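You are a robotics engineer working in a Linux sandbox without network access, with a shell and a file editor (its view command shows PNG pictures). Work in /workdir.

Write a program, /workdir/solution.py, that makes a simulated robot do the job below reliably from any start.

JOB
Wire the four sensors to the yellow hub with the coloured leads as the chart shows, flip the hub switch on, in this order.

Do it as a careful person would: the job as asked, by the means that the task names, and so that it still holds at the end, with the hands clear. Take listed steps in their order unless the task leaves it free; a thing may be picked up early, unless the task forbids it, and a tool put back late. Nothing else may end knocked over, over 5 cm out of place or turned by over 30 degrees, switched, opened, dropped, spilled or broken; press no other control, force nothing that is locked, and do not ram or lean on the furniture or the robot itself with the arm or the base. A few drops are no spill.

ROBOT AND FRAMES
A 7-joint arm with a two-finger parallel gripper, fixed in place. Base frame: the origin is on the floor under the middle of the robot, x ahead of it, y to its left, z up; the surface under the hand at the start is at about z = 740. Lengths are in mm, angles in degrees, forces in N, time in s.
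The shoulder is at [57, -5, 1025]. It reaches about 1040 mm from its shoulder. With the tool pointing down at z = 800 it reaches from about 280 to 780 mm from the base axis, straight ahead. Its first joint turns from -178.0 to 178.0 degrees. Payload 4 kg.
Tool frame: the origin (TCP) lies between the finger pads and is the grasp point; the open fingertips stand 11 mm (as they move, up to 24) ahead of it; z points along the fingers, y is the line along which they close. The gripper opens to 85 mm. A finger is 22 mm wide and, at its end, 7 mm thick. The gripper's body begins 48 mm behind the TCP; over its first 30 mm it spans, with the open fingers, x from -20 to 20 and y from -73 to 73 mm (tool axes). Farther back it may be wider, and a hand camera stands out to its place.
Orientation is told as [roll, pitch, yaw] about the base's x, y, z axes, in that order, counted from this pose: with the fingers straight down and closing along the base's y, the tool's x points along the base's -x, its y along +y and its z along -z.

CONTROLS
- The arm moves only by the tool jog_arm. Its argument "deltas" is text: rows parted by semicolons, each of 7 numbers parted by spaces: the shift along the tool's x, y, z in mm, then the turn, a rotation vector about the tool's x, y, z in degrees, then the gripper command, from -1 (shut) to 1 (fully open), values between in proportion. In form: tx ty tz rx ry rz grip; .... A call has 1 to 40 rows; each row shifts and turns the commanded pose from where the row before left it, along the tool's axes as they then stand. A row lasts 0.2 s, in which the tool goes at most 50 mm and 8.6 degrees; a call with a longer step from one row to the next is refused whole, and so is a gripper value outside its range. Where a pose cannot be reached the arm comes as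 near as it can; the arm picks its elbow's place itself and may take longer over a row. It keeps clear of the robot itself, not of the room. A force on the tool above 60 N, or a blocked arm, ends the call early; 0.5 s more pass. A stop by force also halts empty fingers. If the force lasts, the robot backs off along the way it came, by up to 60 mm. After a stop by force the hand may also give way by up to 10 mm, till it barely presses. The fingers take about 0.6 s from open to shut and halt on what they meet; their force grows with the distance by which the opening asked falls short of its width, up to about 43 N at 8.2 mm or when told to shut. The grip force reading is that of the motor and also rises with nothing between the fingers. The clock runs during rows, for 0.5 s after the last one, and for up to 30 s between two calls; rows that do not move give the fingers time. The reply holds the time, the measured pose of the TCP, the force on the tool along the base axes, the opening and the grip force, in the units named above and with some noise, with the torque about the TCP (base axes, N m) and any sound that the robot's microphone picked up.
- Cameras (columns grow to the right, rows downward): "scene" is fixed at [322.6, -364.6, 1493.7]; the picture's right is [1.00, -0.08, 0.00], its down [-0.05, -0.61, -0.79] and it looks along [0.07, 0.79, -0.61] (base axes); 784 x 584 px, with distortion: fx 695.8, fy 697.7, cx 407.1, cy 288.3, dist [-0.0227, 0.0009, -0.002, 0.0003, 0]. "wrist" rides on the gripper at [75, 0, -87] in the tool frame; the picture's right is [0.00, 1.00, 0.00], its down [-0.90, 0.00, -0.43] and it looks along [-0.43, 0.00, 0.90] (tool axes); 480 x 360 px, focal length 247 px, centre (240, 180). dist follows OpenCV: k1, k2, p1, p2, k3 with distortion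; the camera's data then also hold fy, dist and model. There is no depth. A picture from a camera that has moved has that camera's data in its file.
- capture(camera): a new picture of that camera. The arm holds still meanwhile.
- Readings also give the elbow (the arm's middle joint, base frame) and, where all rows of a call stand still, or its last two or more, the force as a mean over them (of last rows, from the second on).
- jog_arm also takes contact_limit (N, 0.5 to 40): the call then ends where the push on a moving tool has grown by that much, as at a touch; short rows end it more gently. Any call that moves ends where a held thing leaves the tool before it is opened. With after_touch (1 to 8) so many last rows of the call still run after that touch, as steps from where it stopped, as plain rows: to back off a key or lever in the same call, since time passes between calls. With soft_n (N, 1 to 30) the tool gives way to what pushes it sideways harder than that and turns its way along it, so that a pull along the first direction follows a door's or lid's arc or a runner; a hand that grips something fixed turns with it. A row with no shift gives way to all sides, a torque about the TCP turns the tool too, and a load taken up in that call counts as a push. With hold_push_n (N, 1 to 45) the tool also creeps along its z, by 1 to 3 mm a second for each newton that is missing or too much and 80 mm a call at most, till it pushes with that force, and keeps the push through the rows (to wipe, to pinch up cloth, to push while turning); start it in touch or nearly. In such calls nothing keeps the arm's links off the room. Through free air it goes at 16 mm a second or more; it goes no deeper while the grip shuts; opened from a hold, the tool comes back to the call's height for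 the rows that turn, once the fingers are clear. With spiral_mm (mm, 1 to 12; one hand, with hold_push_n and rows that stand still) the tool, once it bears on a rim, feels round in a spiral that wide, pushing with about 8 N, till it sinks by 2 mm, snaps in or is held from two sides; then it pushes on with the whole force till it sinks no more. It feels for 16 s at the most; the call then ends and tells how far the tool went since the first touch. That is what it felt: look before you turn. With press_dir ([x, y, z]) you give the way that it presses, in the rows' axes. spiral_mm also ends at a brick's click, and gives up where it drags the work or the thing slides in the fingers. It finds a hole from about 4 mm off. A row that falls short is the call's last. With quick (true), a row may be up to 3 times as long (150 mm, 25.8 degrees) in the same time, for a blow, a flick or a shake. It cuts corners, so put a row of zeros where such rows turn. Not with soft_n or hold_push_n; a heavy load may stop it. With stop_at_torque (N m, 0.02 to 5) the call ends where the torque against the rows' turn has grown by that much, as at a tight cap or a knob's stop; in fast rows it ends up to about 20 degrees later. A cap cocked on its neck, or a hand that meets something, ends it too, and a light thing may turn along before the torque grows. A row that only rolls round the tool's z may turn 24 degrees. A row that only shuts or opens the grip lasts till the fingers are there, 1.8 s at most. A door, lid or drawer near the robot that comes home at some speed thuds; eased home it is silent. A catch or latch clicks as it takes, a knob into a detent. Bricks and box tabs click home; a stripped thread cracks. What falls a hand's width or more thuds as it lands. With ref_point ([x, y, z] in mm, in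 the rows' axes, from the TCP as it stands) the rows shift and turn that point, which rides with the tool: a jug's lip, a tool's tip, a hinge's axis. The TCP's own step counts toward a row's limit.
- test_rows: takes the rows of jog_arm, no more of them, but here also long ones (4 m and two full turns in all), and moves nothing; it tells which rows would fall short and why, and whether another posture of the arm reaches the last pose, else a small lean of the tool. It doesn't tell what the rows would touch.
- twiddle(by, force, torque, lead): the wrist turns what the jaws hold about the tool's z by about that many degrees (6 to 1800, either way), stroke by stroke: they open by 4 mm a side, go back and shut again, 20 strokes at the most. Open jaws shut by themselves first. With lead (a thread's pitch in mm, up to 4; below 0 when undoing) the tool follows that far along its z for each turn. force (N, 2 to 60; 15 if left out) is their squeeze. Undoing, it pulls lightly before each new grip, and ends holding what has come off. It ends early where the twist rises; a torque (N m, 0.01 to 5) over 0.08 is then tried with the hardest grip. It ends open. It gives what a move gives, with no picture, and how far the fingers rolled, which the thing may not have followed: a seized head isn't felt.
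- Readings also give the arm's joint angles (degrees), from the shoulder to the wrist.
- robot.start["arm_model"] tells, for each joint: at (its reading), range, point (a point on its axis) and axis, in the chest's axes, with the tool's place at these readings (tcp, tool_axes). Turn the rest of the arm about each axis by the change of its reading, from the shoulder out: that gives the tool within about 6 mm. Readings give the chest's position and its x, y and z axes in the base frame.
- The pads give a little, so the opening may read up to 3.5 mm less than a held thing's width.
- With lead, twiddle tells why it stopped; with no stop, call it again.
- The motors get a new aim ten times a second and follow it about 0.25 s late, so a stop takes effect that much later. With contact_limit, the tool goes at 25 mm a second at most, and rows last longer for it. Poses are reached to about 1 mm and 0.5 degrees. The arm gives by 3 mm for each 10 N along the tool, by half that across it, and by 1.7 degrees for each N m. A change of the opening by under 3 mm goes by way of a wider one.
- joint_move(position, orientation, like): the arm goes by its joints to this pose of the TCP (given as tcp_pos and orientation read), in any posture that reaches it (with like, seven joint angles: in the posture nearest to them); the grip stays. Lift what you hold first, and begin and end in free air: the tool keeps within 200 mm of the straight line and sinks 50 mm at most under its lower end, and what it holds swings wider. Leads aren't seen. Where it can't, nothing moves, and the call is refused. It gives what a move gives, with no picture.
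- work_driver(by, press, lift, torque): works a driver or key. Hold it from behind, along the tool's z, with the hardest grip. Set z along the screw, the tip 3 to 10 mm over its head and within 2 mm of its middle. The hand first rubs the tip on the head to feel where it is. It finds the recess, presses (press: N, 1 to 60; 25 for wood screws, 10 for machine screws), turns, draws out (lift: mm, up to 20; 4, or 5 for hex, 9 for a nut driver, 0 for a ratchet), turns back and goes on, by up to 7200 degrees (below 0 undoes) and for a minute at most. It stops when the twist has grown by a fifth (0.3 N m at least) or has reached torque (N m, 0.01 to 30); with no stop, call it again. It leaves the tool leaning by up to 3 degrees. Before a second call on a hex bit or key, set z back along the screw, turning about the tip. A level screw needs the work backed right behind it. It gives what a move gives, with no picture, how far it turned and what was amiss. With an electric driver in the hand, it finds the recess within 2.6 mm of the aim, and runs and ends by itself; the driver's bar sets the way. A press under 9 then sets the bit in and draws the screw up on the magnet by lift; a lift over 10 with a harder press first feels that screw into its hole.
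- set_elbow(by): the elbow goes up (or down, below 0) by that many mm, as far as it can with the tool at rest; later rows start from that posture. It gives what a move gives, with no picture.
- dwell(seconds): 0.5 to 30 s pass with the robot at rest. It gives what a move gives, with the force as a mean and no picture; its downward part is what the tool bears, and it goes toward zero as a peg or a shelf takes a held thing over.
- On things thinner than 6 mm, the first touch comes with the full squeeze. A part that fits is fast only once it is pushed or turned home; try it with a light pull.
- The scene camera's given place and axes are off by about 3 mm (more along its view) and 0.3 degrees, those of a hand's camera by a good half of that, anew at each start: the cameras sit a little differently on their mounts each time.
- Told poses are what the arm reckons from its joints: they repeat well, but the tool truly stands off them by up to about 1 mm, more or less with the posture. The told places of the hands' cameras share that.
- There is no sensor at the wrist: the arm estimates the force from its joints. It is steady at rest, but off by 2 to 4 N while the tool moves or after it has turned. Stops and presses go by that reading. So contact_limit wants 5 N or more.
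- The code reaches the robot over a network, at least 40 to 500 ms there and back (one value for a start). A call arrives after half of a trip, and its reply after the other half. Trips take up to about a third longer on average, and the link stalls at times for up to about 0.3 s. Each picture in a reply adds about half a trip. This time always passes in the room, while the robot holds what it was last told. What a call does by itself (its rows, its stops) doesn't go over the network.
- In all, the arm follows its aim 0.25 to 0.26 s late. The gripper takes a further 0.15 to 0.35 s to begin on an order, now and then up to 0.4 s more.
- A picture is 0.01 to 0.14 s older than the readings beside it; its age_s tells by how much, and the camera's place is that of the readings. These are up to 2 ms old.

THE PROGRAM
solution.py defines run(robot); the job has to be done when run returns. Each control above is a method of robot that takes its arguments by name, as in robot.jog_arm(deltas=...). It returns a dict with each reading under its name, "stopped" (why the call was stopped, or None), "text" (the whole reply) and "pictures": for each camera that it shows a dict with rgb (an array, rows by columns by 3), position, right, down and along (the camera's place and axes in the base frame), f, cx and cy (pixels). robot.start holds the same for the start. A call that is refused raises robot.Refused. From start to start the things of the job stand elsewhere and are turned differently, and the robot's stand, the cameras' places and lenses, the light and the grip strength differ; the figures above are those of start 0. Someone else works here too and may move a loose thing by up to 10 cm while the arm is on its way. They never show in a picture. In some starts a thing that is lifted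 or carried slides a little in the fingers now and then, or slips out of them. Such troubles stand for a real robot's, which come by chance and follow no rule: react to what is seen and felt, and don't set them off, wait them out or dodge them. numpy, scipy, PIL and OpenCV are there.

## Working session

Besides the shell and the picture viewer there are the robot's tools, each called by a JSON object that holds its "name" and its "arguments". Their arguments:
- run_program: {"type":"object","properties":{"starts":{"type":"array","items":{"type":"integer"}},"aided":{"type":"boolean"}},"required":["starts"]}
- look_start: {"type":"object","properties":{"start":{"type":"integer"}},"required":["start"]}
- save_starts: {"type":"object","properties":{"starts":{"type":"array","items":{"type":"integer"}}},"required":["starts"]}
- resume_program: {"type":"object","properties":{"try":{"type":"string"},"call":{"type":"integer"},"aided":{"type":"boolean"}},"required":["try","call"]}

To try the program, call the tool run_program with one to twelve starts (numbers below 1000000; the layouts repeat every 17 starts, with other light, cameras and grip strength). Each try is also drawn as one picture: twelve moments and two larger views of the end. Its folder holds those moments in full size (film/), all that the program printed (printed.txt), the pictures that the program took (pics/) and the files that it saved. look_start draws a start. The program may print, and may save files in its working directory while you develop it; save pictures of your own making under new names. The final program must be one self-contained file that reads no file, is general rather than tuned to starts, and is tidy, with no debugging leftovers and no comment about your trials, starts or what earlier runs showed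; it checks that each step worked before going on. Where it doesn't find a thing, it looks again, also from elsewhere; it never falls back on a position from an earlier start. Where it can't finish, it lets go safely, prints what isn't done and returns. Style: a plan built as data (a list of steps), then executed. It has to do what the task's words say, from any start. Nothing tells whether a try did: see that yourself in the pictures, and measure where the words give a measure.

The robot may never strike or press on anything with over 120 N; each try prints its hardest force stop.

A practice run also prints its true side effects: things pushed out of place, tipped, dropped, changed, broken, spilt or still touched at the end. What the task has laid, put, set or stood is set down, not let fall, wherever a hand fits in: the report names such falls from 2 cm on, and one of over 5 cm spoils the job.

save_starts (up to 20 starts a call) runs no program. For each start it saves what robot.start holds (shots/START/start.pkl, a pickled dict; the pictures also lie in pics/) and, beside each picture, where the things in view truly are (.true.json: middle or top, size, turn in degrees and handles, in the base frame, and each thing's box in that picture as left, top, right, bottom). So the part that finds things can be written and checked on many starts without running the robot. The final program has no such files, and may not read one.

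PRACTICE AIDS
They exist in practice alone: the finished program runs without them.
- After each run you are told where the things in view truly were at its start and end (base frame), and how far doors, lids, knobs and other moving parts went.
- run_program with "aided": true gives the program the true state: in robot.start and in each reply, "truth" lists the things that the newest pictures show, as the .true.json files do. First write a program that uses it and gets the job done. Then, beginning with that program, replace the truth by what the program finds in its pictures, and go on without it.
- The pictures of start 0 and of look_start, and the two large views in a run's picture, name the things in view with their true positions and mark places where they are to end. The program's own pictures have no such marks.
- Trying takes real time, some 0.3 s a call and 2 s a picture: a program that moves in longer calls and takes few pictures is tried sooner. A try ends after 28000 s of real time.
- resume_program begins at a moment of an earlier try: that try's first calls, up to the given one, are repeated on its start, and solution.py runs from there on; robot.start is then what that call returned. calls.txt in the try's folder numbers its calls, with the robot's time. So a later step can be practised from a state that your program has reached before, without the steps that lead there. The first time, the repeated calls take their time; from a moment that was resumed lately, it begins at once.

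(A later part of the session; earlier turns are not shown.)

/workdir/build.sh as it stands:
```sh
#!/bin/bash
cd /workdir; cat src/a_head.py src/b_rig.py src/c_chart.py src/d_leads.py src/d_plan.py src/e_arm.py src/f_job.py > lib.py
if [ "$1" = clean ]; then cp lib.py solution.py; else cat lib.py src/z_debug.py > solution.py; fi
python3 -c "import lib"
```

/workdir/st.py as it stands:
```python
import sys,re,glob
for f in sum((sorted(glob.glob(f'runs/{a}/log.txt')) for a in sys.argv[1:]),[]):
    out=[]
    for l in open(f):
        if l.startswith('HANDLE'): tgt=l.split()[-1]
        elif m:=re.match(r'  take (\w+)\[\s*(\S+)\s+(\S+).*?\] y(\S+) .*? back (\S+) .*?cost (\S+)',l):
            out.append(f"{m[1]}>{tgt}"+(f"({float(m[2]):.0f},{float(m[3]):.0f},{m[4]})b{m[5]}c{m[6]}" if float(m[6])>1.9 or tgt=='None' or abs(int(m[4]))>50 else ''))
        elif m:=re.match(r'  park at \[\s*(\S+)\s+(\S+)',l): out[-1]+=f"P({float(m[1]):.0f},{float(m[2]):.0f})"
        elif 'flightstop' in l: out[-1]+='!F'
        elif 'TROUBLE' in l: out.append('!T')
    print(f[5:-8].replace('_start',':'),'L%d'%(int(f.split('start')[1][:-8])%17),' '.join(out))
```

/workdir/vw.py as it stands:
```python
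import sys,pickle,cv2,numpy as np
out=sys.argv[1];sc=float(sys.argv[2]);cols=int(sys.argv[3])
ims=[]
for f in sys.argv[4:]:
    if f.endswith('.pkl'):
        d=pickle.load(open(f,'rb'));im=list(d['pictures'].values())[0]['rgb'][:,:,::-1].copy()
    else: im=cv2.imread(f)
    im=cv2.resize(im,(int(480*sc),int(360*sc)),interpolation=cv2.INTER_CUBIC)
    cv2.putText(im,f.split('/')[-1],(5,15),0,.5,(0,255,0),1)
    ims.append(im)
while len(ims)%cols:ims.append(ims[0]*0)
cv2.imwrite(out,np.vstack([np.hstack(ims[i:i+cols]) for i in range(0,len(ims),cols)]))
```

```bash
cd /workdir; python3 st.py '042*'
```

```text
042:4002 L7 blu>None(-165,78,13)b-4c0.1P(-150,110) bla>2 blu>5 bla>None(-65,-100,-23)b-44c4.6P(-100,-140) ora>6 ora>TOP yel>LOW yel>3 blu>MID bla>HIGH(-101,-135,-44)b19c3.6P(-130,-150) bla>HIGH
042:4003 L8 bla>2 ora>TOP bla>HIGH ora>6 blu>5 yel>3 yel>None(-37,269,39)b-44c4.5P(-100,240) blu>MID yel>LOW
042:4006 L11 blu>5 yel>LOW yel>3 blu>MID bla>2 ora>6 ora>None(-27,-264,-10)b-29c3.4P(-100,-240) ora>TOP bla>HIGH
042:4009 L14 ora>6 ora>None(-153,-196,-25)b-4c0.1P(-130,-220) bla>HIGH blu>None(-64,28,31)b-5c0.6P(-100,-60) ora>TOP yel>LOW yel>3 blu>MID bla>2 blu>5(-82,-79,-51)b-29c3.3P(-115,-70) blu>5!F!F
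042:4011 L16 bla>2 blu>5 blu>None(-73,90,-2)b-17c3.4P(-100,110) ora>6 bla>HIGH ora>TOP yel>LOW yel>3 blu>MID(-93,107,56)b-4c0.5
042:4012 L0 blu>MID bla>2 blu>None(-73,21,-17)b-27c3.6P(-100,-10) yel>3 bla>HIGH ora>6 yel>LOW ora>TOP blu>5(-97,-11,-33)b-29c3.3P(-115,-40) blu>5
042:4013 L1 blu>5 bla>2 blu>None(-76,95,20)b-27c3.7P(-100,120) bla>HIGH ora>6 ora>TOP yel>3 yel>None(-28,268,39)b-60c6.0P(-100,240) blu>MID(-113,105,60)b-4c0.3 yel>LOW
042:4016 L4 bla>2 ora>6(-112,-146,-63)b-4c0.2 bla>None(-70,-80,-16)b-27c3.7P(-100,-140) ora>TOP(-166,-162,-54)b-4c0.1 blu>5 yel>3 blu>MID yel>LOW bla>HIGH
042:4023 L11 blu>5 yel>3 bla>2 yel>LOW ora>6 ora>None(-28,-265,-9)b-29c3.2P(-100,-240) ora>TOP blu>MID(-87,66,24)b-4c3.3 bla>HIGH
042:4026 L14 ora>TOP yel>LOW blu>5 bla>2 blu>None(-56,86,13)b-44c4.6P(-100,100) ora>6!F yel>3 blu>MID bla>HIGH
042:4028 L16 bla>2 blu>5 blu>None(-65,91,15)b-27c4.5P(-100,100) yel>3 ora>6 bla>HIGH blu>None(-95,96,53)b11c3.5P(-115,120) blu>MID(-112,116,59)b-4c0.3 ora>TOP yel>LOW(-176,189,55)b-4c0.4
042:4030 L1 blu>5 bla>2 blu>None(-75,96,21)b-27c3.7P(-100,120) bla>HIGH ora>6 ora>TOP yel>None(-46,228,-21)b-9c1.0P(-100,220) blu>MID yel>3 yel>LOW(-28,269,39)b-44c6.1P(-100,240) yel>LOW
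```

```bash
cd /workdir; ./build.sh clean; rm -rf src_v8; cp -r src src_v8; cp solution.py solution_v8_clean.py; md5sum solution.py; awk 'length>120' solution.py; grep -n -i -E "truth|open\(|pickle|debug|start [0-9]|imwrite|\.save" solution.py; python3 -m pyflakes solution.py 2>/dev/null; python3 -c "
import random
random.seed(8)
out=[]
for L in list(range(17))+[1,11,14,16,0,7,4]:
    while True:
        s=random.randrange(5000,1000000)
        if s%17==L: out.append(s);break
print(out[:12]);print(out[12:])"
```

```text
e49a67464a5396e1d13ef448cc5bdfb9  solution.py
[605965, 206568, 550445, 432466, 950882, 359878, 526751, 997006, 304529, 146532, 635521, 328791]
[272148, 317845, 216611, 127141, 986951, 961946, 606537, 191434, 404599, 118728, 479679, 427452]
```

{"name": "run_program", "arguments": {"starts": [605965,206568,550445,432466,950882,359878,526751,997006,304529,146532,635521,328791]}}

```text
start 605965: the program ran to its end; ended at 616 s after 334 calls; force stops 0; side effects: none; picture: runs/043_start605965/film.png
truly, at the start (base frame, mm): yellow lead middle [115.0, 454.0, 743.0]; yellow plug middle [204.0, 549.0, 747.0], turned -55.0 degrees; yellow plug middle [236.0, 505.0, 747.0], turned -55.0 degrees; black lead middle [332.0, 182.0, 743.0]; black plug middle [364.0, 308.0, 747.0], turned -25.0 degrees; black plug middle [413.0, 285.0, 747.0], turned -25.0 degrees; orange lead middle [436.0, 142.0, 743.0]; orange plug middle [494.0, 260.0, 747.0], turned -39.0 degrees; orange plug middle [536.0, 226.0, 747.0], turned -39.0 degrees; blue lead middle [287.0, 331.0, 743.0]; blue plug middle [344.0, 448.0, 747.0], turned -38.0 degrees; blue plug middle [386.0, 415.0, 747.0], turned -38.0 degrees; hub switch middle [454.0,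 454.0, 831.0], turned to 0.0 degrees (shut 0.0, open 90.0)
truly, at the end (base frame, mm): yellow lead middle [248.0, 430.0, 762.0]; yellow plug middle [257.0, 589.0, 785.0], turned -45.0 degrees; yellow plug middle [409.0, 438.0, 785.0], turned -45.0 degrees; black lead middle [385.0, 298.0, 763.0]; black plug middle [381.0, 466.0, 785.0], turned -45.0 degrees; black plug middle [551.0, 296.0, 785.0], turned -45.0 degrees; orange lead middle [447.0, 224.0, 761.0]; orange plug middle [494.0, 352.0, 785.0], turned -45.0 degrees; orange plug middle [590.0, 257.0, 785.0], turned -45.0 degrees; blue lead middle [302.0, 382.0, 761.0]; blue plug middle [296.0, 551.0, 785.0], turned -45.0 degrees; blue plug middle [466.0, 381.0, 785.0], turned -45.0 degrees; hub switch middle [454.0, 454.0, 831.0], turned to 89.9 degrees (shut 0.0, open 90.0); wiring chart middle [654.0, 542.0, 873.0], turned -47.0 degrees
truly, parts that move: hub switch turns from 0 (shut) to 90 (open) degrees: 0 at the start, 0 to 89.9 on the way, 89.9 at the end
The chart shows yellow: LOW to 3, blue: MID to 5, black: HIGH to 2, orange: TOP to 6
Done: the sensors are wired as the chart shows and the hub is switched on.

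start 206568: the program ran to its end; ended at 599 s after 362 calls; force stops 0; side effects: none; picture: runs/043_start206568/film.png
truly, at the start (base frame, mm): yellow lead middle [131.0, 556.0, 743.0]; yellow plug middle [238.0, 632.0, 747.0], turned -66.0 degrees; yellow plug middle [260.0, 582.0, 747.0], turned -66.0 degrees; black lead middle [302.0, 220.0, 743.0]; black plug middle [353.0, 324.0, 747.0], turned -45.0 degrees; black plug middle [424.0, 302.0, 747.0], turned -50.0 degrees; orange lead middle [493.0, 93.0, 743.0]; orange plug middle [510.0, 222.0, 747.0], turned -19.0 degrees; orange plug middle [561.0, 205.0, 747.0], turned -19.0 degrees; blue lead middle [266.0, 351.0, 743.0]; blue plug middle [328.0, 460.0, 747.0], turned -38.0 degrees; blue plug middle [372.0, 434.0, 747.0], turned -44.0 degrees; hub switch middle [454.0, 454.0, 831.0], turned to 0.0 degrees (shut 0.0, open 90.0)
truly, at the end (base frame, mm): yellow lead middle [251.0, 428.0, 762.0]; yellow plug middle [257.0, 589.0, 785.0], turned -45.0 degrees; yellow plug middle [409.0, 437.0, 785.0], turned -45.0 degrees; black lead middle [384.0, 300.0, 761.0]; black plug middle [381.0, 466.0, 785.0], turned -44.0 degrees; black plug middle [551.0, 296.0, 785.0], turned -45.0 degrees; orange lead middle [451.0, 219.0, 762.0]; orange plug middle [494.0, 353.0, 785.0], turned -45.0 degrees; orange plug middle [590.0, 257.0, 785.0], turned -45.0 degrees; blue lead middle [300.0, 383.0, 762.0]; blue plug middle [296.0, 550.0, 785.0], turned -45.0 degrees; blue plug middle [466.0, 381.0, 785.0], turned -45.0 degrees; hub switch middle [454.0, 454.0, 831.0], turned to 90.0 degrees (shut 0.0, open 90.0); wiring chart middle [578.0, 622.0, 873.0], turned -48.0 degrees
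truly, parts that move: hub switch turns from 0 (shut) to 90 (open) degrees: 0 at the start, 0 to 90 on the way, 90 at the end
The chart shows yellow: LOW to 3, blue: MID to 5, black: HIGH to 2, orange: TOP to 6
seat plug 8 of 8: the plug slipped out of the fingers
Done: the sensors are wired as the chart shows and the hub is switched on.

start 550445: the program ran to its end; ended at 449 s after 280 calls; force stops 0; side effects: none; picture: runs/043_start550445/film.png
truly, at the start (base frame, mm): yellow lead middle [131.0, 532.0, 743.0]; yellow plug middle [243.0, 599.0, 747.0], turned -71.0 degrees; yellow plug middle [261.0, 548.0, 747.0], turned -71.0 degrees; black lead middle [361.0, 262.0, 744.0]; black plug middle [411.0, 383.0, 747.0], turned -36.0 degrees; black plug middle [455.0, 351.0, 747.0], turned -36.0 degrees; orange lead middle [334.0, 127.0, 743.0]; orange plug middle [390.0, 245.0, 747.0], turned -37.0 degrees; orange plug middle [433.0, 213.0, 747.0], turned -37.0 degrees; blue lead middle [257.0, 355.0, 743.0]; blue plug middle [280.0, 483.0, 747.0], turned -22.0 degrees; blue plug middle [330.0, 463.0, 747.0], turned -22.0 degrees; hub switch middle [419.0, 489.0, 831.0], turned to 0.0 degrees (shut 0.0, open 90.0)
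truly, at the end (base frame, mm): yellow lead middle [212.0, 467.0, 763.0]; yellow plug middle [222.0, 625.0, 785.0], turned -45.0 degrees; yellow plug middle [374.0, 473.0, 785.0], turned -45.0 degrees; black lead middle [348.0, 335.0, 763.0]; black plug middle [346.0, 501.0, 785.0], turned -45.0 degrees; black plug middle [515.0, 332.0, 785.0], turned -46.0 degrees; orange lead middle [421.0, 250.0, 761.0]; orange plug middle [459.0, 388.0, 785.0], turned -45.0 degrees; orange plug middle [554.0, 293.0, 785.0], turned -45.0 degrees; blue lead middle [262.0, 422.0, 760.0]; blue plug middle [260.0, 586.0, 786.0], turned -45.0 degrees; blue plug middle [430.0, 416.0, 785.0], turned -46.0 degrees; hub switch middle [419.0, 489.0, 831.0], turned to 90.0 degrees (shut 0.0, open 90.0)
truly, parts that move: hub switch turns from 0 (shut) to 90 (open) degrees: 0 at the start, 0 to 90 on the way, 90 at the end
The chart shows yellow: LOW to 3, blue: MID to 5, black: HIGH to 2, orange: TOP to 6
Done: the sensors are wired as the chart shows and the hub is switched on.

start 432466: the program ran to its end; ended at 593 s after 319 calls; force stops 0; side effects: none; picture: runs/043_start432466/film.png
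truly, at the start (base frame, mm): yellow lead middle [130.0, 324.0, 743.0]; yellow plug middle [227.0, 412.0, 747.0], turned -59.0 degrees; yellow plug middle [253.0, 366.0, 747.0], turned -63.0 degrees; black lead middle [319.0, 295.0, 743.0]; black plug middle [438.0, 345.0, 747.0], turned -80.0 degrees; black plug middle [452.0, 291.0, 747.0], turned -80.0 degrees; orange lead middle [451.0, 71.0, 743.0]; orange plug middle [526.0, 178.0, 747.0], turned -47.0 degrees; orange plug middle [563.0, 139.0, 747.0], turned -47.0 degrees; blue lead middle [244.0, 351.0, 744.0]; blue plug middle [339.0, 475.0, 747.0], turned -46.0 degrees; blue plug middle [339.0, 392.0, 747.0], turned -41.0 degrees; hub switch middle [489.0, 419.0, 831.0], turned to 0.0 degrees (shut 0.0, open 90.0)
truly, at the end (base frame, mm): yellow lead middle [289.0, 391.0, 762.0]; yellow plug middle [292.0, 554.0, 785.0], turned -45.0 degrees; yellow plug middle [444.0, 402.0, 785.0], turned -45.0 degrees; black lead middle [418.0, 266.0, 761.0]; black plug middle [416.0, 430.0, 785.0], turned -45.0 degrees; black plug middle [586.0, 261.0, 785.0], turned -45.0 degrees; orange lead middle [491.0, 179.0, 762.0]; orange plug middle [529.0, 317.0, 785.0], turned -45.0 degrees; orange plug middle [625.0, 222.0, 785.0], turned -45.0 degrees; blue lead middle [333.0, 349.0, 764.0]; blue plug middle [331.0, 515.0, 785.0], turned -45.0 degrees; blue plug middle [501.0, 345.0, 786.0], turned -45.0 degrees; hub switch middle [489.0, 419.0, 831.0], turned to 90.0 degrees (shut 0.0, open 90.0); wiring chart middle [604.0, 591.0, 873.0], turned -47.0 degrees
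truly, parts that move: hub switch turns from 0 (shut) to 90 (open) degrees: 0 at the start, 0 to 90 on the way, 90 at the end
The chart shows yellow: LOW to 3, blue: MID to 5, black: HIGH to 2, orange: TOP to 6
Done: the sensors are wired as the chart shows and the hub is switched on.

start 950882: the program ran to its end; ended at 514 s after 314 calls; force stops 0; side effects: none; picture: runs/043_start950882/film.png
truly, at the start (base frame, mm): yellow lead middle [192.0, 512.0, 743.0]; yellow plug middle [234.0, 629.0, 747.0], turned -40.0 degrees; yellow plug middle [295.0, 605.0, 747.0], turned -35.0 degrees; black lead middle [365.0, 224.0, 743.0]; black plug middle [393.0, 352.0, 747.0], turned -24.0 degrees; black plug middle [441.0, 329.0, 747.0], turned -30.0 degrees; orange lead middle [394.0, 253.0, 745.0]; orange plug middle [513.0, 307.0, 747.0], turned -79.0 degrees; orange plug middle [525.0, 254.0, 747.0], turned -76.0 degrees; blue lead middle [206.0, 483.0, 745.0]; blue plug middle [329.0, 530.0, 747.0], turned -79.0 degrees; blue plug middle [336.0, 477.0, 747.0], turned -78.0 degrees; hub switch middle [489.0, 489.0, 831.0], turned to 0.0 degrees (shut 0.0, open 90.0)
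truly, at the end (base frame, mm): yellow lead middle [286.0, 464.0, 762.0]; yellow plug middle [293.0, 625.0, 785.0], turned -45.0 degrees; yellow plug middle [445.0, 473.0, 785.0], turned -45.0 degrees; black lead middle [419.0, 336.0, 762.0]; black plug middle [416.0, 501.0, 785.0], turned -44.0 degrees; black plug middle [586.0, 331.0, 785.0], turned -45.0 degrees; orange lead middle [485.0, 257.0, 760.0]; orange plug middle [529.0, 388.0, 784.0], turned -44.0 degrees; orange plug middle [625.0, 293.0, 785.0], turned -45.0 degrees; blue lead middle [336.0, 419.0, 762.0]; blue plug middle [331.0, 586.0, 785.0], turned -45.0 degrees; blue plug middle [501.0, 416.0, 785.0], turned -45.0 degrees; hub switch middle [489.0, 489.0, 831.0], turned to 89.9 degrees (shut 0.0, open 90.0); wiring chart middle [638.0, 625.0, 873.0], turned -48.0 degrees
truly, parts that move: hub switch turns from 0 (shut) to 90 (open) degrees: 0 at the start, 0 to 89.9 on the way, 89.9 at the end
The chart shows yellow: LOW to 3, blue: MID to 5, black: HIGH to 2, orange: TOP to 6
Done: the sensors are wired as the chart shows and the hub is switched on.

start 359878: the program ran to its end; ended at 475 s after 282 calls; force stops 0; side effects: none; picture: runs/043_start359878/film.png
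truly, at the start (base frame, mm): yellow lead middle [301.0, 48.0, 744.0]; yellow plug middle [400.0, 133.0, 747.0], turned -61.0 degrees; yellow plug middle [426.0, 86.0, 747.0], turned -62.0 degrees; black lead middle [342.0, -169.0, 743.0]; black plug middle [467.0, -132.0, 747.0], turned -86.0 degrees; black plug middle [471.0, -186.0, 747.0], turned -86.0 degrees; orange lead middle [415.0, -298.0, 743.0]; orange plug middle [541.0, -263.0, 747.0], turned -86.0 degrees; orange plug middle [544.0, -316.0, 747.0], turned -86.0 degrees; blue lead middle [391.0, 20.0, 743.0]; blue plug middle [519.0, 45.0, 747.0], turned -91.0 degrees; blue plug middle [518.0, -9.0, 747.0], turned -91.0 degrees; hub switch middle [592.0, -50.0, 831.0], turned to 0.0 degrees (shut 0.0, open 90.0)
truly, at the end (base frame, mm): yellow lead middle [430.0, 79.0, 762.0]; yellow plug middle [549.0, 185.0, 785.0], turned -90.0 degrees; yellow plug middle [549.0, -30.0, 785.0], turned -90.0 degrees; black lead middle [433.0, -107.0, 763.0]; black plug middle [549.0, 10.0, 785.0], turned -90.0 degrees; black plug middle [549.0, -230.0, 785.0], turned -90.0 degrees; orange lead middle [424.0, -214.0, 762.0]; orange plug middle [549.0, -150.0, 785.0], turned -90.0 degrees; orange plug middle [549.0, -285.0, 785.0], turned -90.0 degrees; blue lead middle [433.0, 9.0, 761.0]; blue plug middle [549.0, 130.0, 785.0], turned -90.0 degrees; blue plug middle [549.0, -110.0, 785.0], turned -90.0 degrees; hub switch middle [592.0, -50.0, 831.0], turned to 90.0 degrees (shut 0.0, open 90.0); wiring chart middle [800.0, -109.0, 873.0], turned -93.0 degrees
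truly, parts that move: hub switch turns from 0 (shut) to 90 (open) degrees: 0 at the start, 0 to 90 on the way, 90 at the end
The chart shows yellow: LOW to 3, blue: MID to 5, black: HIGH to 2, orange: TOP to 6
Done: the sensors are wired as the chart shows and the hub is switched on.

start 526751: the program ran to its end; ended at 570 s after 282 calls; force stops 0; side effects: none; picture: runs/043_start526751/film.png
truly, at the start (base frame, mm): yellow lead middle [163.0, 441.0, 743.0]; yellow plug middle [219.0, 559.0, 747.0], turned -37.0 degrees; yellow plug middle [262.0, 526.0, 747.0], turned -37.0 degrees; black lead middle [343.0, 233.0, 743.0]; black plug middle [428.0, 332.0, 747.0], turned -52.0 degrees; black plug middle [461.0, 290.0, 747.0], turned -52.0 degrees; orange lead middle [513.0, 101.0, 743.0]; orange plug middle [519.0, 232.0, 747.0], turned -15.0 degrees; orange plug middle [572.0, 218.0, 747.0], turned -15.0 degrees; blue lead middle [272.0, 243.0, 744.0]; blue plug middle [292.0, 371.0, 747.0], turned -20.0 degrees; blue plug middle [339.0, 355.0, 747.0], turned -21.0 degrees; hub switch middle [454.0, 454.0, 831.0], turned to 0.0 degrees (shut 0.0, open 90.0)
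truly, at the end (base frame, mm): yellow lead middle [255.0, 425.0, 761.0]; yellow plug middle [257.0, 589.0, 785.0], turned -45.0 degrees; yellow plug middle [409.0, 438.0, 785.0], turned -45.0 degrees; black lead middle [385.0, 299.0, 761.0]; black plug middle [381.0, 466.0, 785.0], turned -45.0 degrees; black plug middle [550.0, 296.0, 785.0], turned -45.0 degrees; orange lead middle [451.0, 219.0, 762.0]; orange plug middle [494.0, 353.0, 785.0], turned -45.0 degrees; orange plug middle [590.0, 257.0, 785.0], turned -45.0 degrees; blue lead middle [294.0, 401.0, 765.0]; blue plug middle [295.0, 550.0, 786.0], turned -45.0 degrees; blue plug middle [466.0, 381.0, 785.0], turned -46.0 degrees; hub switch middle [454.0, 454.0, 831.0], turned to 89.8 degrees (shut 0.0, open 90.0); wiring chart middle [550.0, 643.0, 873.0], turned -45.0 degrees
truly, parts that move: hub switch turns from 0 (shut) to 90 (open) degrees: 0 at the start, 0 to 89.9 on the way, 89.8 at the end
The chart shows yellow: LOW to 3, blue: MID to 5, black: HIGH to 2, orange: TOP to 6
Done: the sensors are wired as the chart shows and the hub is switched on.

start 997006: the program ran to its end; ended at 608 s after 351 calls; force stops 0; side effects: none; picture: runs/043_start997006/film.png
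truly, at the start (base frame, mm): yellow lead middle [232.0, 426.0, 743.0]; yellow plug middle [292.0, 543.0, 747.0], turned -39.0 degrees; yellow plug middle [334.0, 509.0, 747.0], turned -39.0 degrees; black lead middle [392.0, 243.0, 744.0]; black plug middle [476.0, 336.0, 747.0], turned -50.0 degrees; black plug middle [514.0, 300.0, 747.0], turned -54.0 degrees; orange lead middle [370.0, 104.0, 743.0]; orange plug middle [473.0, 181.0, 747.0], turned -61.0 degrees; orange plug middle [498.0, 137.0, 747.0], turned -67.0 degrees; blue lead middle [273.0, 233.0, 743.0]; blue plug middle [316.0, 356.0, 747.0], turned -31.0 degrees; blue plug middle [362.0, 328.0, 747.0], turned -32.0 degrees; hub switch middle [489.0, 419.0, 831.0], turned to 0.0 degrees (shut 0.0, open 90.0)
truly, at the end (base frame, mm): yellow lead middle [285.0, 393.0, 762.0]; yellow plug middle [293.0, 554.0, 785.0], turned -45.0 degrees; yellow plug middle [444.0, 402.0, 785.0], turned -45.0 degrees; black lead middle [417.0, 268.0, 761.0]; black plug middle [416.0, 430.0, 785.0], turned -45.0 degrees; black plug middle [586.0, 261.0, 785.0], turned -45.0 degrees; orange lead middle [487.0, 183.0, 761.0]; orange plug middle [529.0, 317.0, 785.0], turned -45.0 degrees; orange plug middle [625.0, 222.0, 785.0], turned -45.0 degrees; blue lead middle [336.0, 348.0, 760.0]; blue plug middle [331.0, 515.0, 785.0], turned -45.0 degrees; blue plug middle [501.0, 346.0, 785.0], turned -46.0 degrees; hub switch middle [489.0, 419.0, 831.0], turned to 89.8 degrees (shut 0.0, open 90.0); wiring chart middle [604.0, 607.0, 873.0], turned -46.0 degrees
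truly, parts that move: hub switch turns from 0 (shut) to 90 (open) degrees: 0 at the start, 0 to 89.8 on the way, 89.8 at the end
The chart shows yellow: LOW to 3, blue: MID to 5, black: HIGH to 2, orange: TOP to 6
Done: the sensors are wired as the chart shows and the hub is switched on.

start 304529: the program ran to its end; ended at 474 s after 314 calls; force stops 0; side effects: none; picture: runs/043_start304529/film.png
truly, at the start (base frame, mm): yellow lead middle [167.0, 503.0, 743.0]; yellow plug middle [267.0, 588.0, 747.0], turned -62.0 degrees; yellow plug middle [293.0, 540.0, 747.0], turned -62.0 degrees; black lead middle [354.0, 211.0, 743.0]; black plug middle [421.0, 323.0, 747.0], turned -43.0 degrees; black plug middle [460.0, 287.0, 747.0], turned -43.0 degrees; orange lead middle [475.0, 117.0, 743.0]; orange plug middle [493.0, 246.0, 747.0], turned -20.0 degrees; orange plug middle [544.0, 228.0, 747.0], turned -20.0 degrees; blue lead middle [210.0, 380.0, 743.0]; blue plug middle [324.0, 444.0, 747.0], turned -72.0 degrees; blue plug middle [340.0, 393.0, 747.0], turned -72.0 degrees; hub switch middle [489.0, 419.0, 831.0], turned to 0.0 degrees (shut 0.0, open 90.0)
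truly, at the end (base frame, mm): yellow lead middle [286.0, 394.0, 761.0]; yellow plug middle [293.0, 554.0, 785.0], turned -45.0 degrees; yellow plug middle [445.0, 402.0, 785.0], turned -45.0 degrees; black lead middle [418.0, 265.0, 762.0]; black plug middle [416.0, 430.0, 785.0], turned -45.0 degrees; black plug middle [586.0, 261.0, 785.0], turned -45.0 degrees; orange lead middle [493.0, 178.0, 761.0]; orange plug middle [529.0, 317.0, 785.0], turned -45.0 degrees; orange plug middle [625.0, 222.0, 785.0], turned -45.0 degrees; blue lead middle [336.0, 348.0, 762.0]; blue plug middle [331.0, 515.0, 785.0], turned -44.0 degrees; blue plug middle [501.0, 346.0, 785.0], turned -45.0 degrees; hub switch middle [489.0, 419.0, 831.0], turned to 90.0 degrees (shut 0.0, open 90.0); wiring chart middle [626.0, 583.0, 873.0], turned -44.0 degrees
truly, parts that move: hub switch turns from 0 (shut) to 90 (open) degrees: 0 at the start, 0 to 90 on the way, 90 at the end
The chart shows yellow: LOW to 3, blue: MID to 5, black: HIGH to 2, orange: TOP to 6
Done: the sensors are wired as the chart shows and the hub is switched on.

start 146532: the program ran to its end; ended at 511 s after 295 calls; force stops 0; side effects: none; picture: runs/043_start146532/film.png
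truly, at the start (base frame, mm): yellow lead middle [155.0, 450.0, 743.0]; yellow plug middle [246.0, 543.0, 747.0], turned -56.0 degrees; yellow plug middle [277.0, 499.0, 747.0], turned -57.0 degrees; black lead middle [420.0, 347.0, 743.0]; black plug middle [466.0, 469.0, 747.0], turned -32.0 degrees; black plug middle [511.0, 440.0, 747.0], turned -32.0 degrees; orange lead middle [459.0, 204.0, 743.0]; orange plug middle [523.0, 318.0, 747.0], turned -41.0 degrees; orange plug middle [564.0, 282.0, 747.0], turned -41.0 degrees; blue lead middle [273.0, 475.0, 743.0]; blue plug middle [373.0, 559.0, 747.0], turned -62.0 degrees; blue plug middle [399.0, 511.0, 747.0], turned -62.0 degrees; hub switch middle [525.0, 525.0, 831.0], turned to 0.0 degrees (shut 0.0, open 90.0)
truly, at the end (base frame, mm): yellow lead middle [318.0, 502.0, 762.0]; yellow plug middle [328.0, 660.0, 785.0], turned -45.0 degrees; yellow plug middle [480.0, 508.0, 785.0], turned -45.0 degrees; black lead middle [456.0, 369.0, 762.0]; black plug middle [452.0, 536.0, 785.0], turned -44.0 degrees; black plug middle [621.0, 367.0, 785.0], turned -45.0 degrees; orange lead middle [517.0, 296.0, 761.0]; orange plug middle [565.0, 423.0, 785.0], turned -45.0 degrees; orange plug middle [660.0, 328.0, 785.0], turned -45.0 degrees; blue lead middle [371.0, 455.0, 761.0]; blue plug middle [367.0, 621.0, 785.0], turned -45.0 degrees; blue plug middle [536.0, 452.0, 785.0], turned -45.0 degrees; hub switch middle [525.0, 525.0, 831.0], turned to 90.0 degrees (shut 0.0, open 90.0); wiring chart middle [665.0, 665.0, 873.0], turned -44.0 degrees
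truly, parts that move: hub switch turns from 0 (shut) to 90 (open) degrees: 0 at the start, 0 to 90 on the way, 90 at the end
The chart shows yellow: LOW to 3, blue: MID to 5, black: HIGH to 2, orange: TOP to 6
Done: the sensors are wired as the chart shows and the hub is switched on.

start 635521: the program ran to its end; ended at 450 s after 289 calls; force stops 0; side effects: none; picture: runs/043_start635521/film.png
truly, at the start (base frame, mm): yellow lead middle [350.0, 170.0, 744.0]; yellow plug middle [481.0, 208.0, 747.0], turned -82.0 degrees; yellow plug middle [472.0, 161.0, 747.0], turned -85.0 degrees; black lead middle [363.0, -109.0, 743.0]; black plug middle [482.0, -55.0, 747.0], turned -77.0 degrees; black plug middle [494.0, -107.0, 747.0], turned -77.0 degrees; orange lead middle [371.0, -224.0, 743.0]; orange plug middle [498.0, -193.0, 747.0], turned -88.0 degrees; orange plug middle [500.0, -247.0, 747.0], turned -88.0 degrees; blue lead middle [391.0, 79.0, 743.0]; blue plug middle [517.0, 42.0, 747.0], turned -117.0 degrees; blue plug middle [491.0, -6.0, 747.0], turned -119.0 degrees; hub switch middle [592.0, 0.0, 831.0], turned to 0.0 degrees (shut 0.0, open 90.0)
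truly, at the end (base frame, mm): yellow lead middle [431.0, 121.0, 762.0]; yellow plug middle [549.0, 235.0, 785.0], turned -90.0 degrees; yellow plug middle [549.0, 20.0, 785.0], turned -90.0 degrees; black lead middle [434.0, -54.0, 760.0]; black plug middle [549.0, 60.0, 785.0], turned -90.0 degrees; black plug middle [549.0, -179.0, 785.0], turned -91.0 degrees; orange lead middle [424.0, -170.0, 762.0]; orange plug middle [549.0, -100.0, 786.0], turned -90.0 degrees; orange plug middle [549.0, -235.0, 785.0], turned -90.0 degrees; blue lead middle [433.0, 63.0, 763.0]; blue plug middle [549.0, 180.0, 785.0], turned -90.0 degrees; blue plug middle [549.0, -60.0, 785.0], turned -91.0 degrees; hub switch middle [592.0, 0.0, 831.0], turned to 89.8 degrees (shut 0.0, open 90.0); wiring chart middle [792.0, 16.0, 873.0], turned -87.0 degrees
truly, parts that move: hub switch turns from 0 (shut) to 90 (open) degrees: 0 at the start, 0 to 89.8 on the way, 89.8 at the end
The chart shows yellow: LOW to 3, blue: MID to 5, black: HIGH to 2, orange: TOP to 6
Done: the sensors are wired as the chart shows and the hub is switched on.

start 328791: the program ran to its end; ended at 696 s after 336 calls; force stops 0; side effects: none; picture: runs/043_start328791/film.png
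truly, at the start (base frame, mm): yellow lead middle [243.0, 539.0, 743.0]; yellow plug middle [332.0, 636.0, 747.0], turned -54.0 degrees; yellow plug middle [363.0, 592.0, 747.0], turned -54.0 degrees; black lead middle [432.0, 269.0, 743.0]; black plug middle [491.0, 386.0, 747.0], turned -39.0 degrees; black plug middle [533.0, 352.0, 747.0], turned -39.0 degrees; orange lead middle [622.0, 207.0, 743.0]; orange plug middle [643.0, 336.0, 747.0], turned -21.0 degrees; orange plug middle [694.0, 317.0, 747.0], turned -21.0 degrees; blue lead middle [350.0, 374.0, 743.0]; blue plug middle [409.0, 491.0, 747.0], turned -39.0 degrees; blue plug middle [451.0, 457.0, 747.0], turned -39.0 degrees; hub switch middle [525.0, 525.0, 831.0], turned to 0.0 degrees (shut 0.0, open 90.0)
truly, at the end (base frame, mm): yellow lead middle [319.0, 501.0, 761.0]; yellow plug middle [328.0, 660.0, 785.0], turned -45.0 degrees; yellow plug middle [480.0, 508.0, 785.0], turned -45.0 degrees; black lead middle [460.0, 366.0, 760.0]; black plug middle [452.0, 536.0, 785.0], turned -43.0 degrees; black plug middle [621.0, 367.0, 785.0], turned -45.0 degrees; orange lead middle [522.0, 290.0, 762.0]; orange plug middle [565.0, 423.0, 785.0], turned -45.0 degrees; orange plug middle [660.0, 328.0, 785.0], turned -45.0 degrees; blue lead middle [374.0, 452.0, 761.0]; blue plug middle [367.0, 621.0, 785.0], turned -45.0 degrees; blue plug middle [536.0, 452.0, 785.0], turned -45.0 degrees; hub switch middle [525.0, 525.0, 831.0], turned to 90.0 degrees (shut 0.0, open 90.0); wiring chart middle [673.0, 656.0, 873.0], turned -45.0 degrees
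truly, parts that move: hub switch turns from 0 (shut) to 90 (open) degrees: 0 at the start, 0 to 90 on the way, 90 at the end
The chart shows yellow: LOW to 3, blue: MID to 5, black: HIGH to 2, orange: TOP to 6
Done: the sensors are wired as the chart shows and the hub is switched on.
```

```bash
cd /workdir; ls runs/043_start206568; cat runs/043_start206568/printed.txt; tail -n 75 runs/043_start206568/calls.txt | cut -c1-200; ls runs/043_start206568/pics | tail -n 70 | grep png | tr '\n' ' '
```

```text
calls.txt
film
film.png
pics
printed.txt
solution.py
The chart shows yellow: LOW to 3, blue: MID to 5, black: HIGH to 2, orange: TOP to 6
seat plug 8 of 8: the plug slipped out of the fingers
Done: the sensors are wired as the chart shows and the hub is switched on.
288 483.5 s capture
289 485.2 s jog_arm
290 485.4 s capture
291 487.1 s jog_arm
292 487.3 s capture
293 491.3 s jog_arm
294 491.5 s capture
295 492.8 s jog_arm
296 493.0 s capture
297 494.4 s jog_arm
298 494.5 s capture
299 497.6 s jog_arm
300 497.8 s capture
301 501.6 s jog_arm
302 503.2 s jog_arm
303 505.9 s jog_arm
304 510.9 s jog_arm
305 511.9 s jog_arm
306 514.5 s jog_arm
307 515.4 s jog_arm
308 517.3 s jog_arm
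309 519.4 s jog_arm
310 520.2 s jog_arm
311 522.6 s jog_arm
312 524.2 s jog_arm
313 524.4 s capture
314 526.1 s jog_arm
315 527.0 s jog_arm
316 527.2 s capture
317 528.9 s jog_arm
318 529.1 s capture
319 532.8 s jog_arm
320 533.7 s jog_arm
321 533.8 s capture
322 535.2 s jog_arm
323 535.4 s capture
324 536.7 s jog_arm
325 536.9 s capture
326 540.2 s jog_arm
327 541.0 s jog_arm
328 541.2 s capture
329 545.0 s jog_arm
330 546.7 s jog_arm
331 546.8 s capture
332 548.2 s jog_arm
333 553.0 s jog_arm
334 553.2 s capture
335 554.6 s jog_arm
336 560.1 s jog_arm
337 561.1 s jog_arm
338 562.6 s jog_arm
339 564.3 s jog_arm
340 565.1 s jog_arm
341 568.4 s jog_arm
342 569.3 s jog_arm
343 569.4 s capture
344 571.3 s jog_arm
345 571.4 s capture
346 574.0 s jog_arm
347 574.1 s capture
348 576.6 s jog_arm
349 577.5 s jog_arm
350 577.6 s capture
351 580.2 s jog_arm
352 581.1 s jog_arm
353 583.4 s jog_arm
354 584.4 s jog_arm
355 586.3 s jog_arm
356 588.0 s jog_arm
357 591.2 s jog_arm
358 592.9 s jog_arm
359 594.3 s jog_arm
360 596.4 s jog_arm
361 596.6 s capture
362 598.7 s jog_arm
280_wrist.png 282_wrist.png 285_wrist.png 288_wrist.png 291_wrist.png 300_wrist.png 302_wrist.png 304_wrist.png 306_wrist.png 309_wrist.png 311_wrist.png 313_wrist.png 316_wrist.png 321_wrist.png 329_wrist.png 331_wrist.png 333_wrist.png 335_wrist.png 338_wrist.png 340_wrist.png 342_wrist.png 356_wrist.png 359_wrist.png 361_wrist.png 364_wrist.png 366_wrist.png 368_wrist.png 371_wrist.png 374_wrist.png 378_wrist.png 387_wrist.png 389_wrist.png 391_wrist.png 395_wrist.png 406_wrist.png 
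```

View /workdir/runs/043_start550445/film.png

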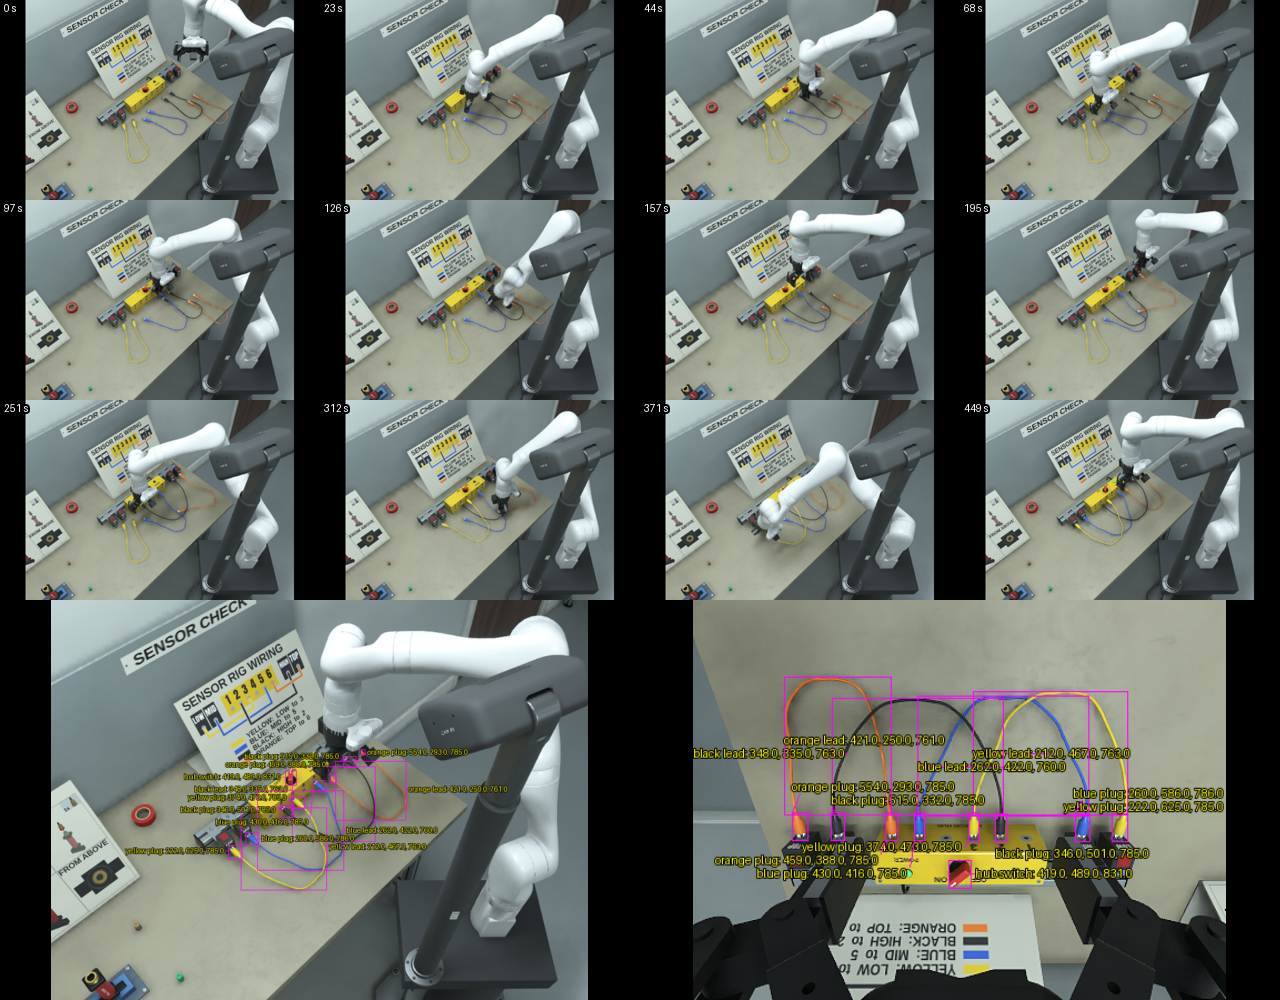

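```bash
cd /workdir; d=runs/043_start206568/pics; python3 vw.py v/a.png 1 3 $d/331_wrist.png $d/338_wrist.png $d/342_wrist.png $d/359_wrist.png $d/366_wrist.png $d/371_wrist.png
```

```text
(no output)
```

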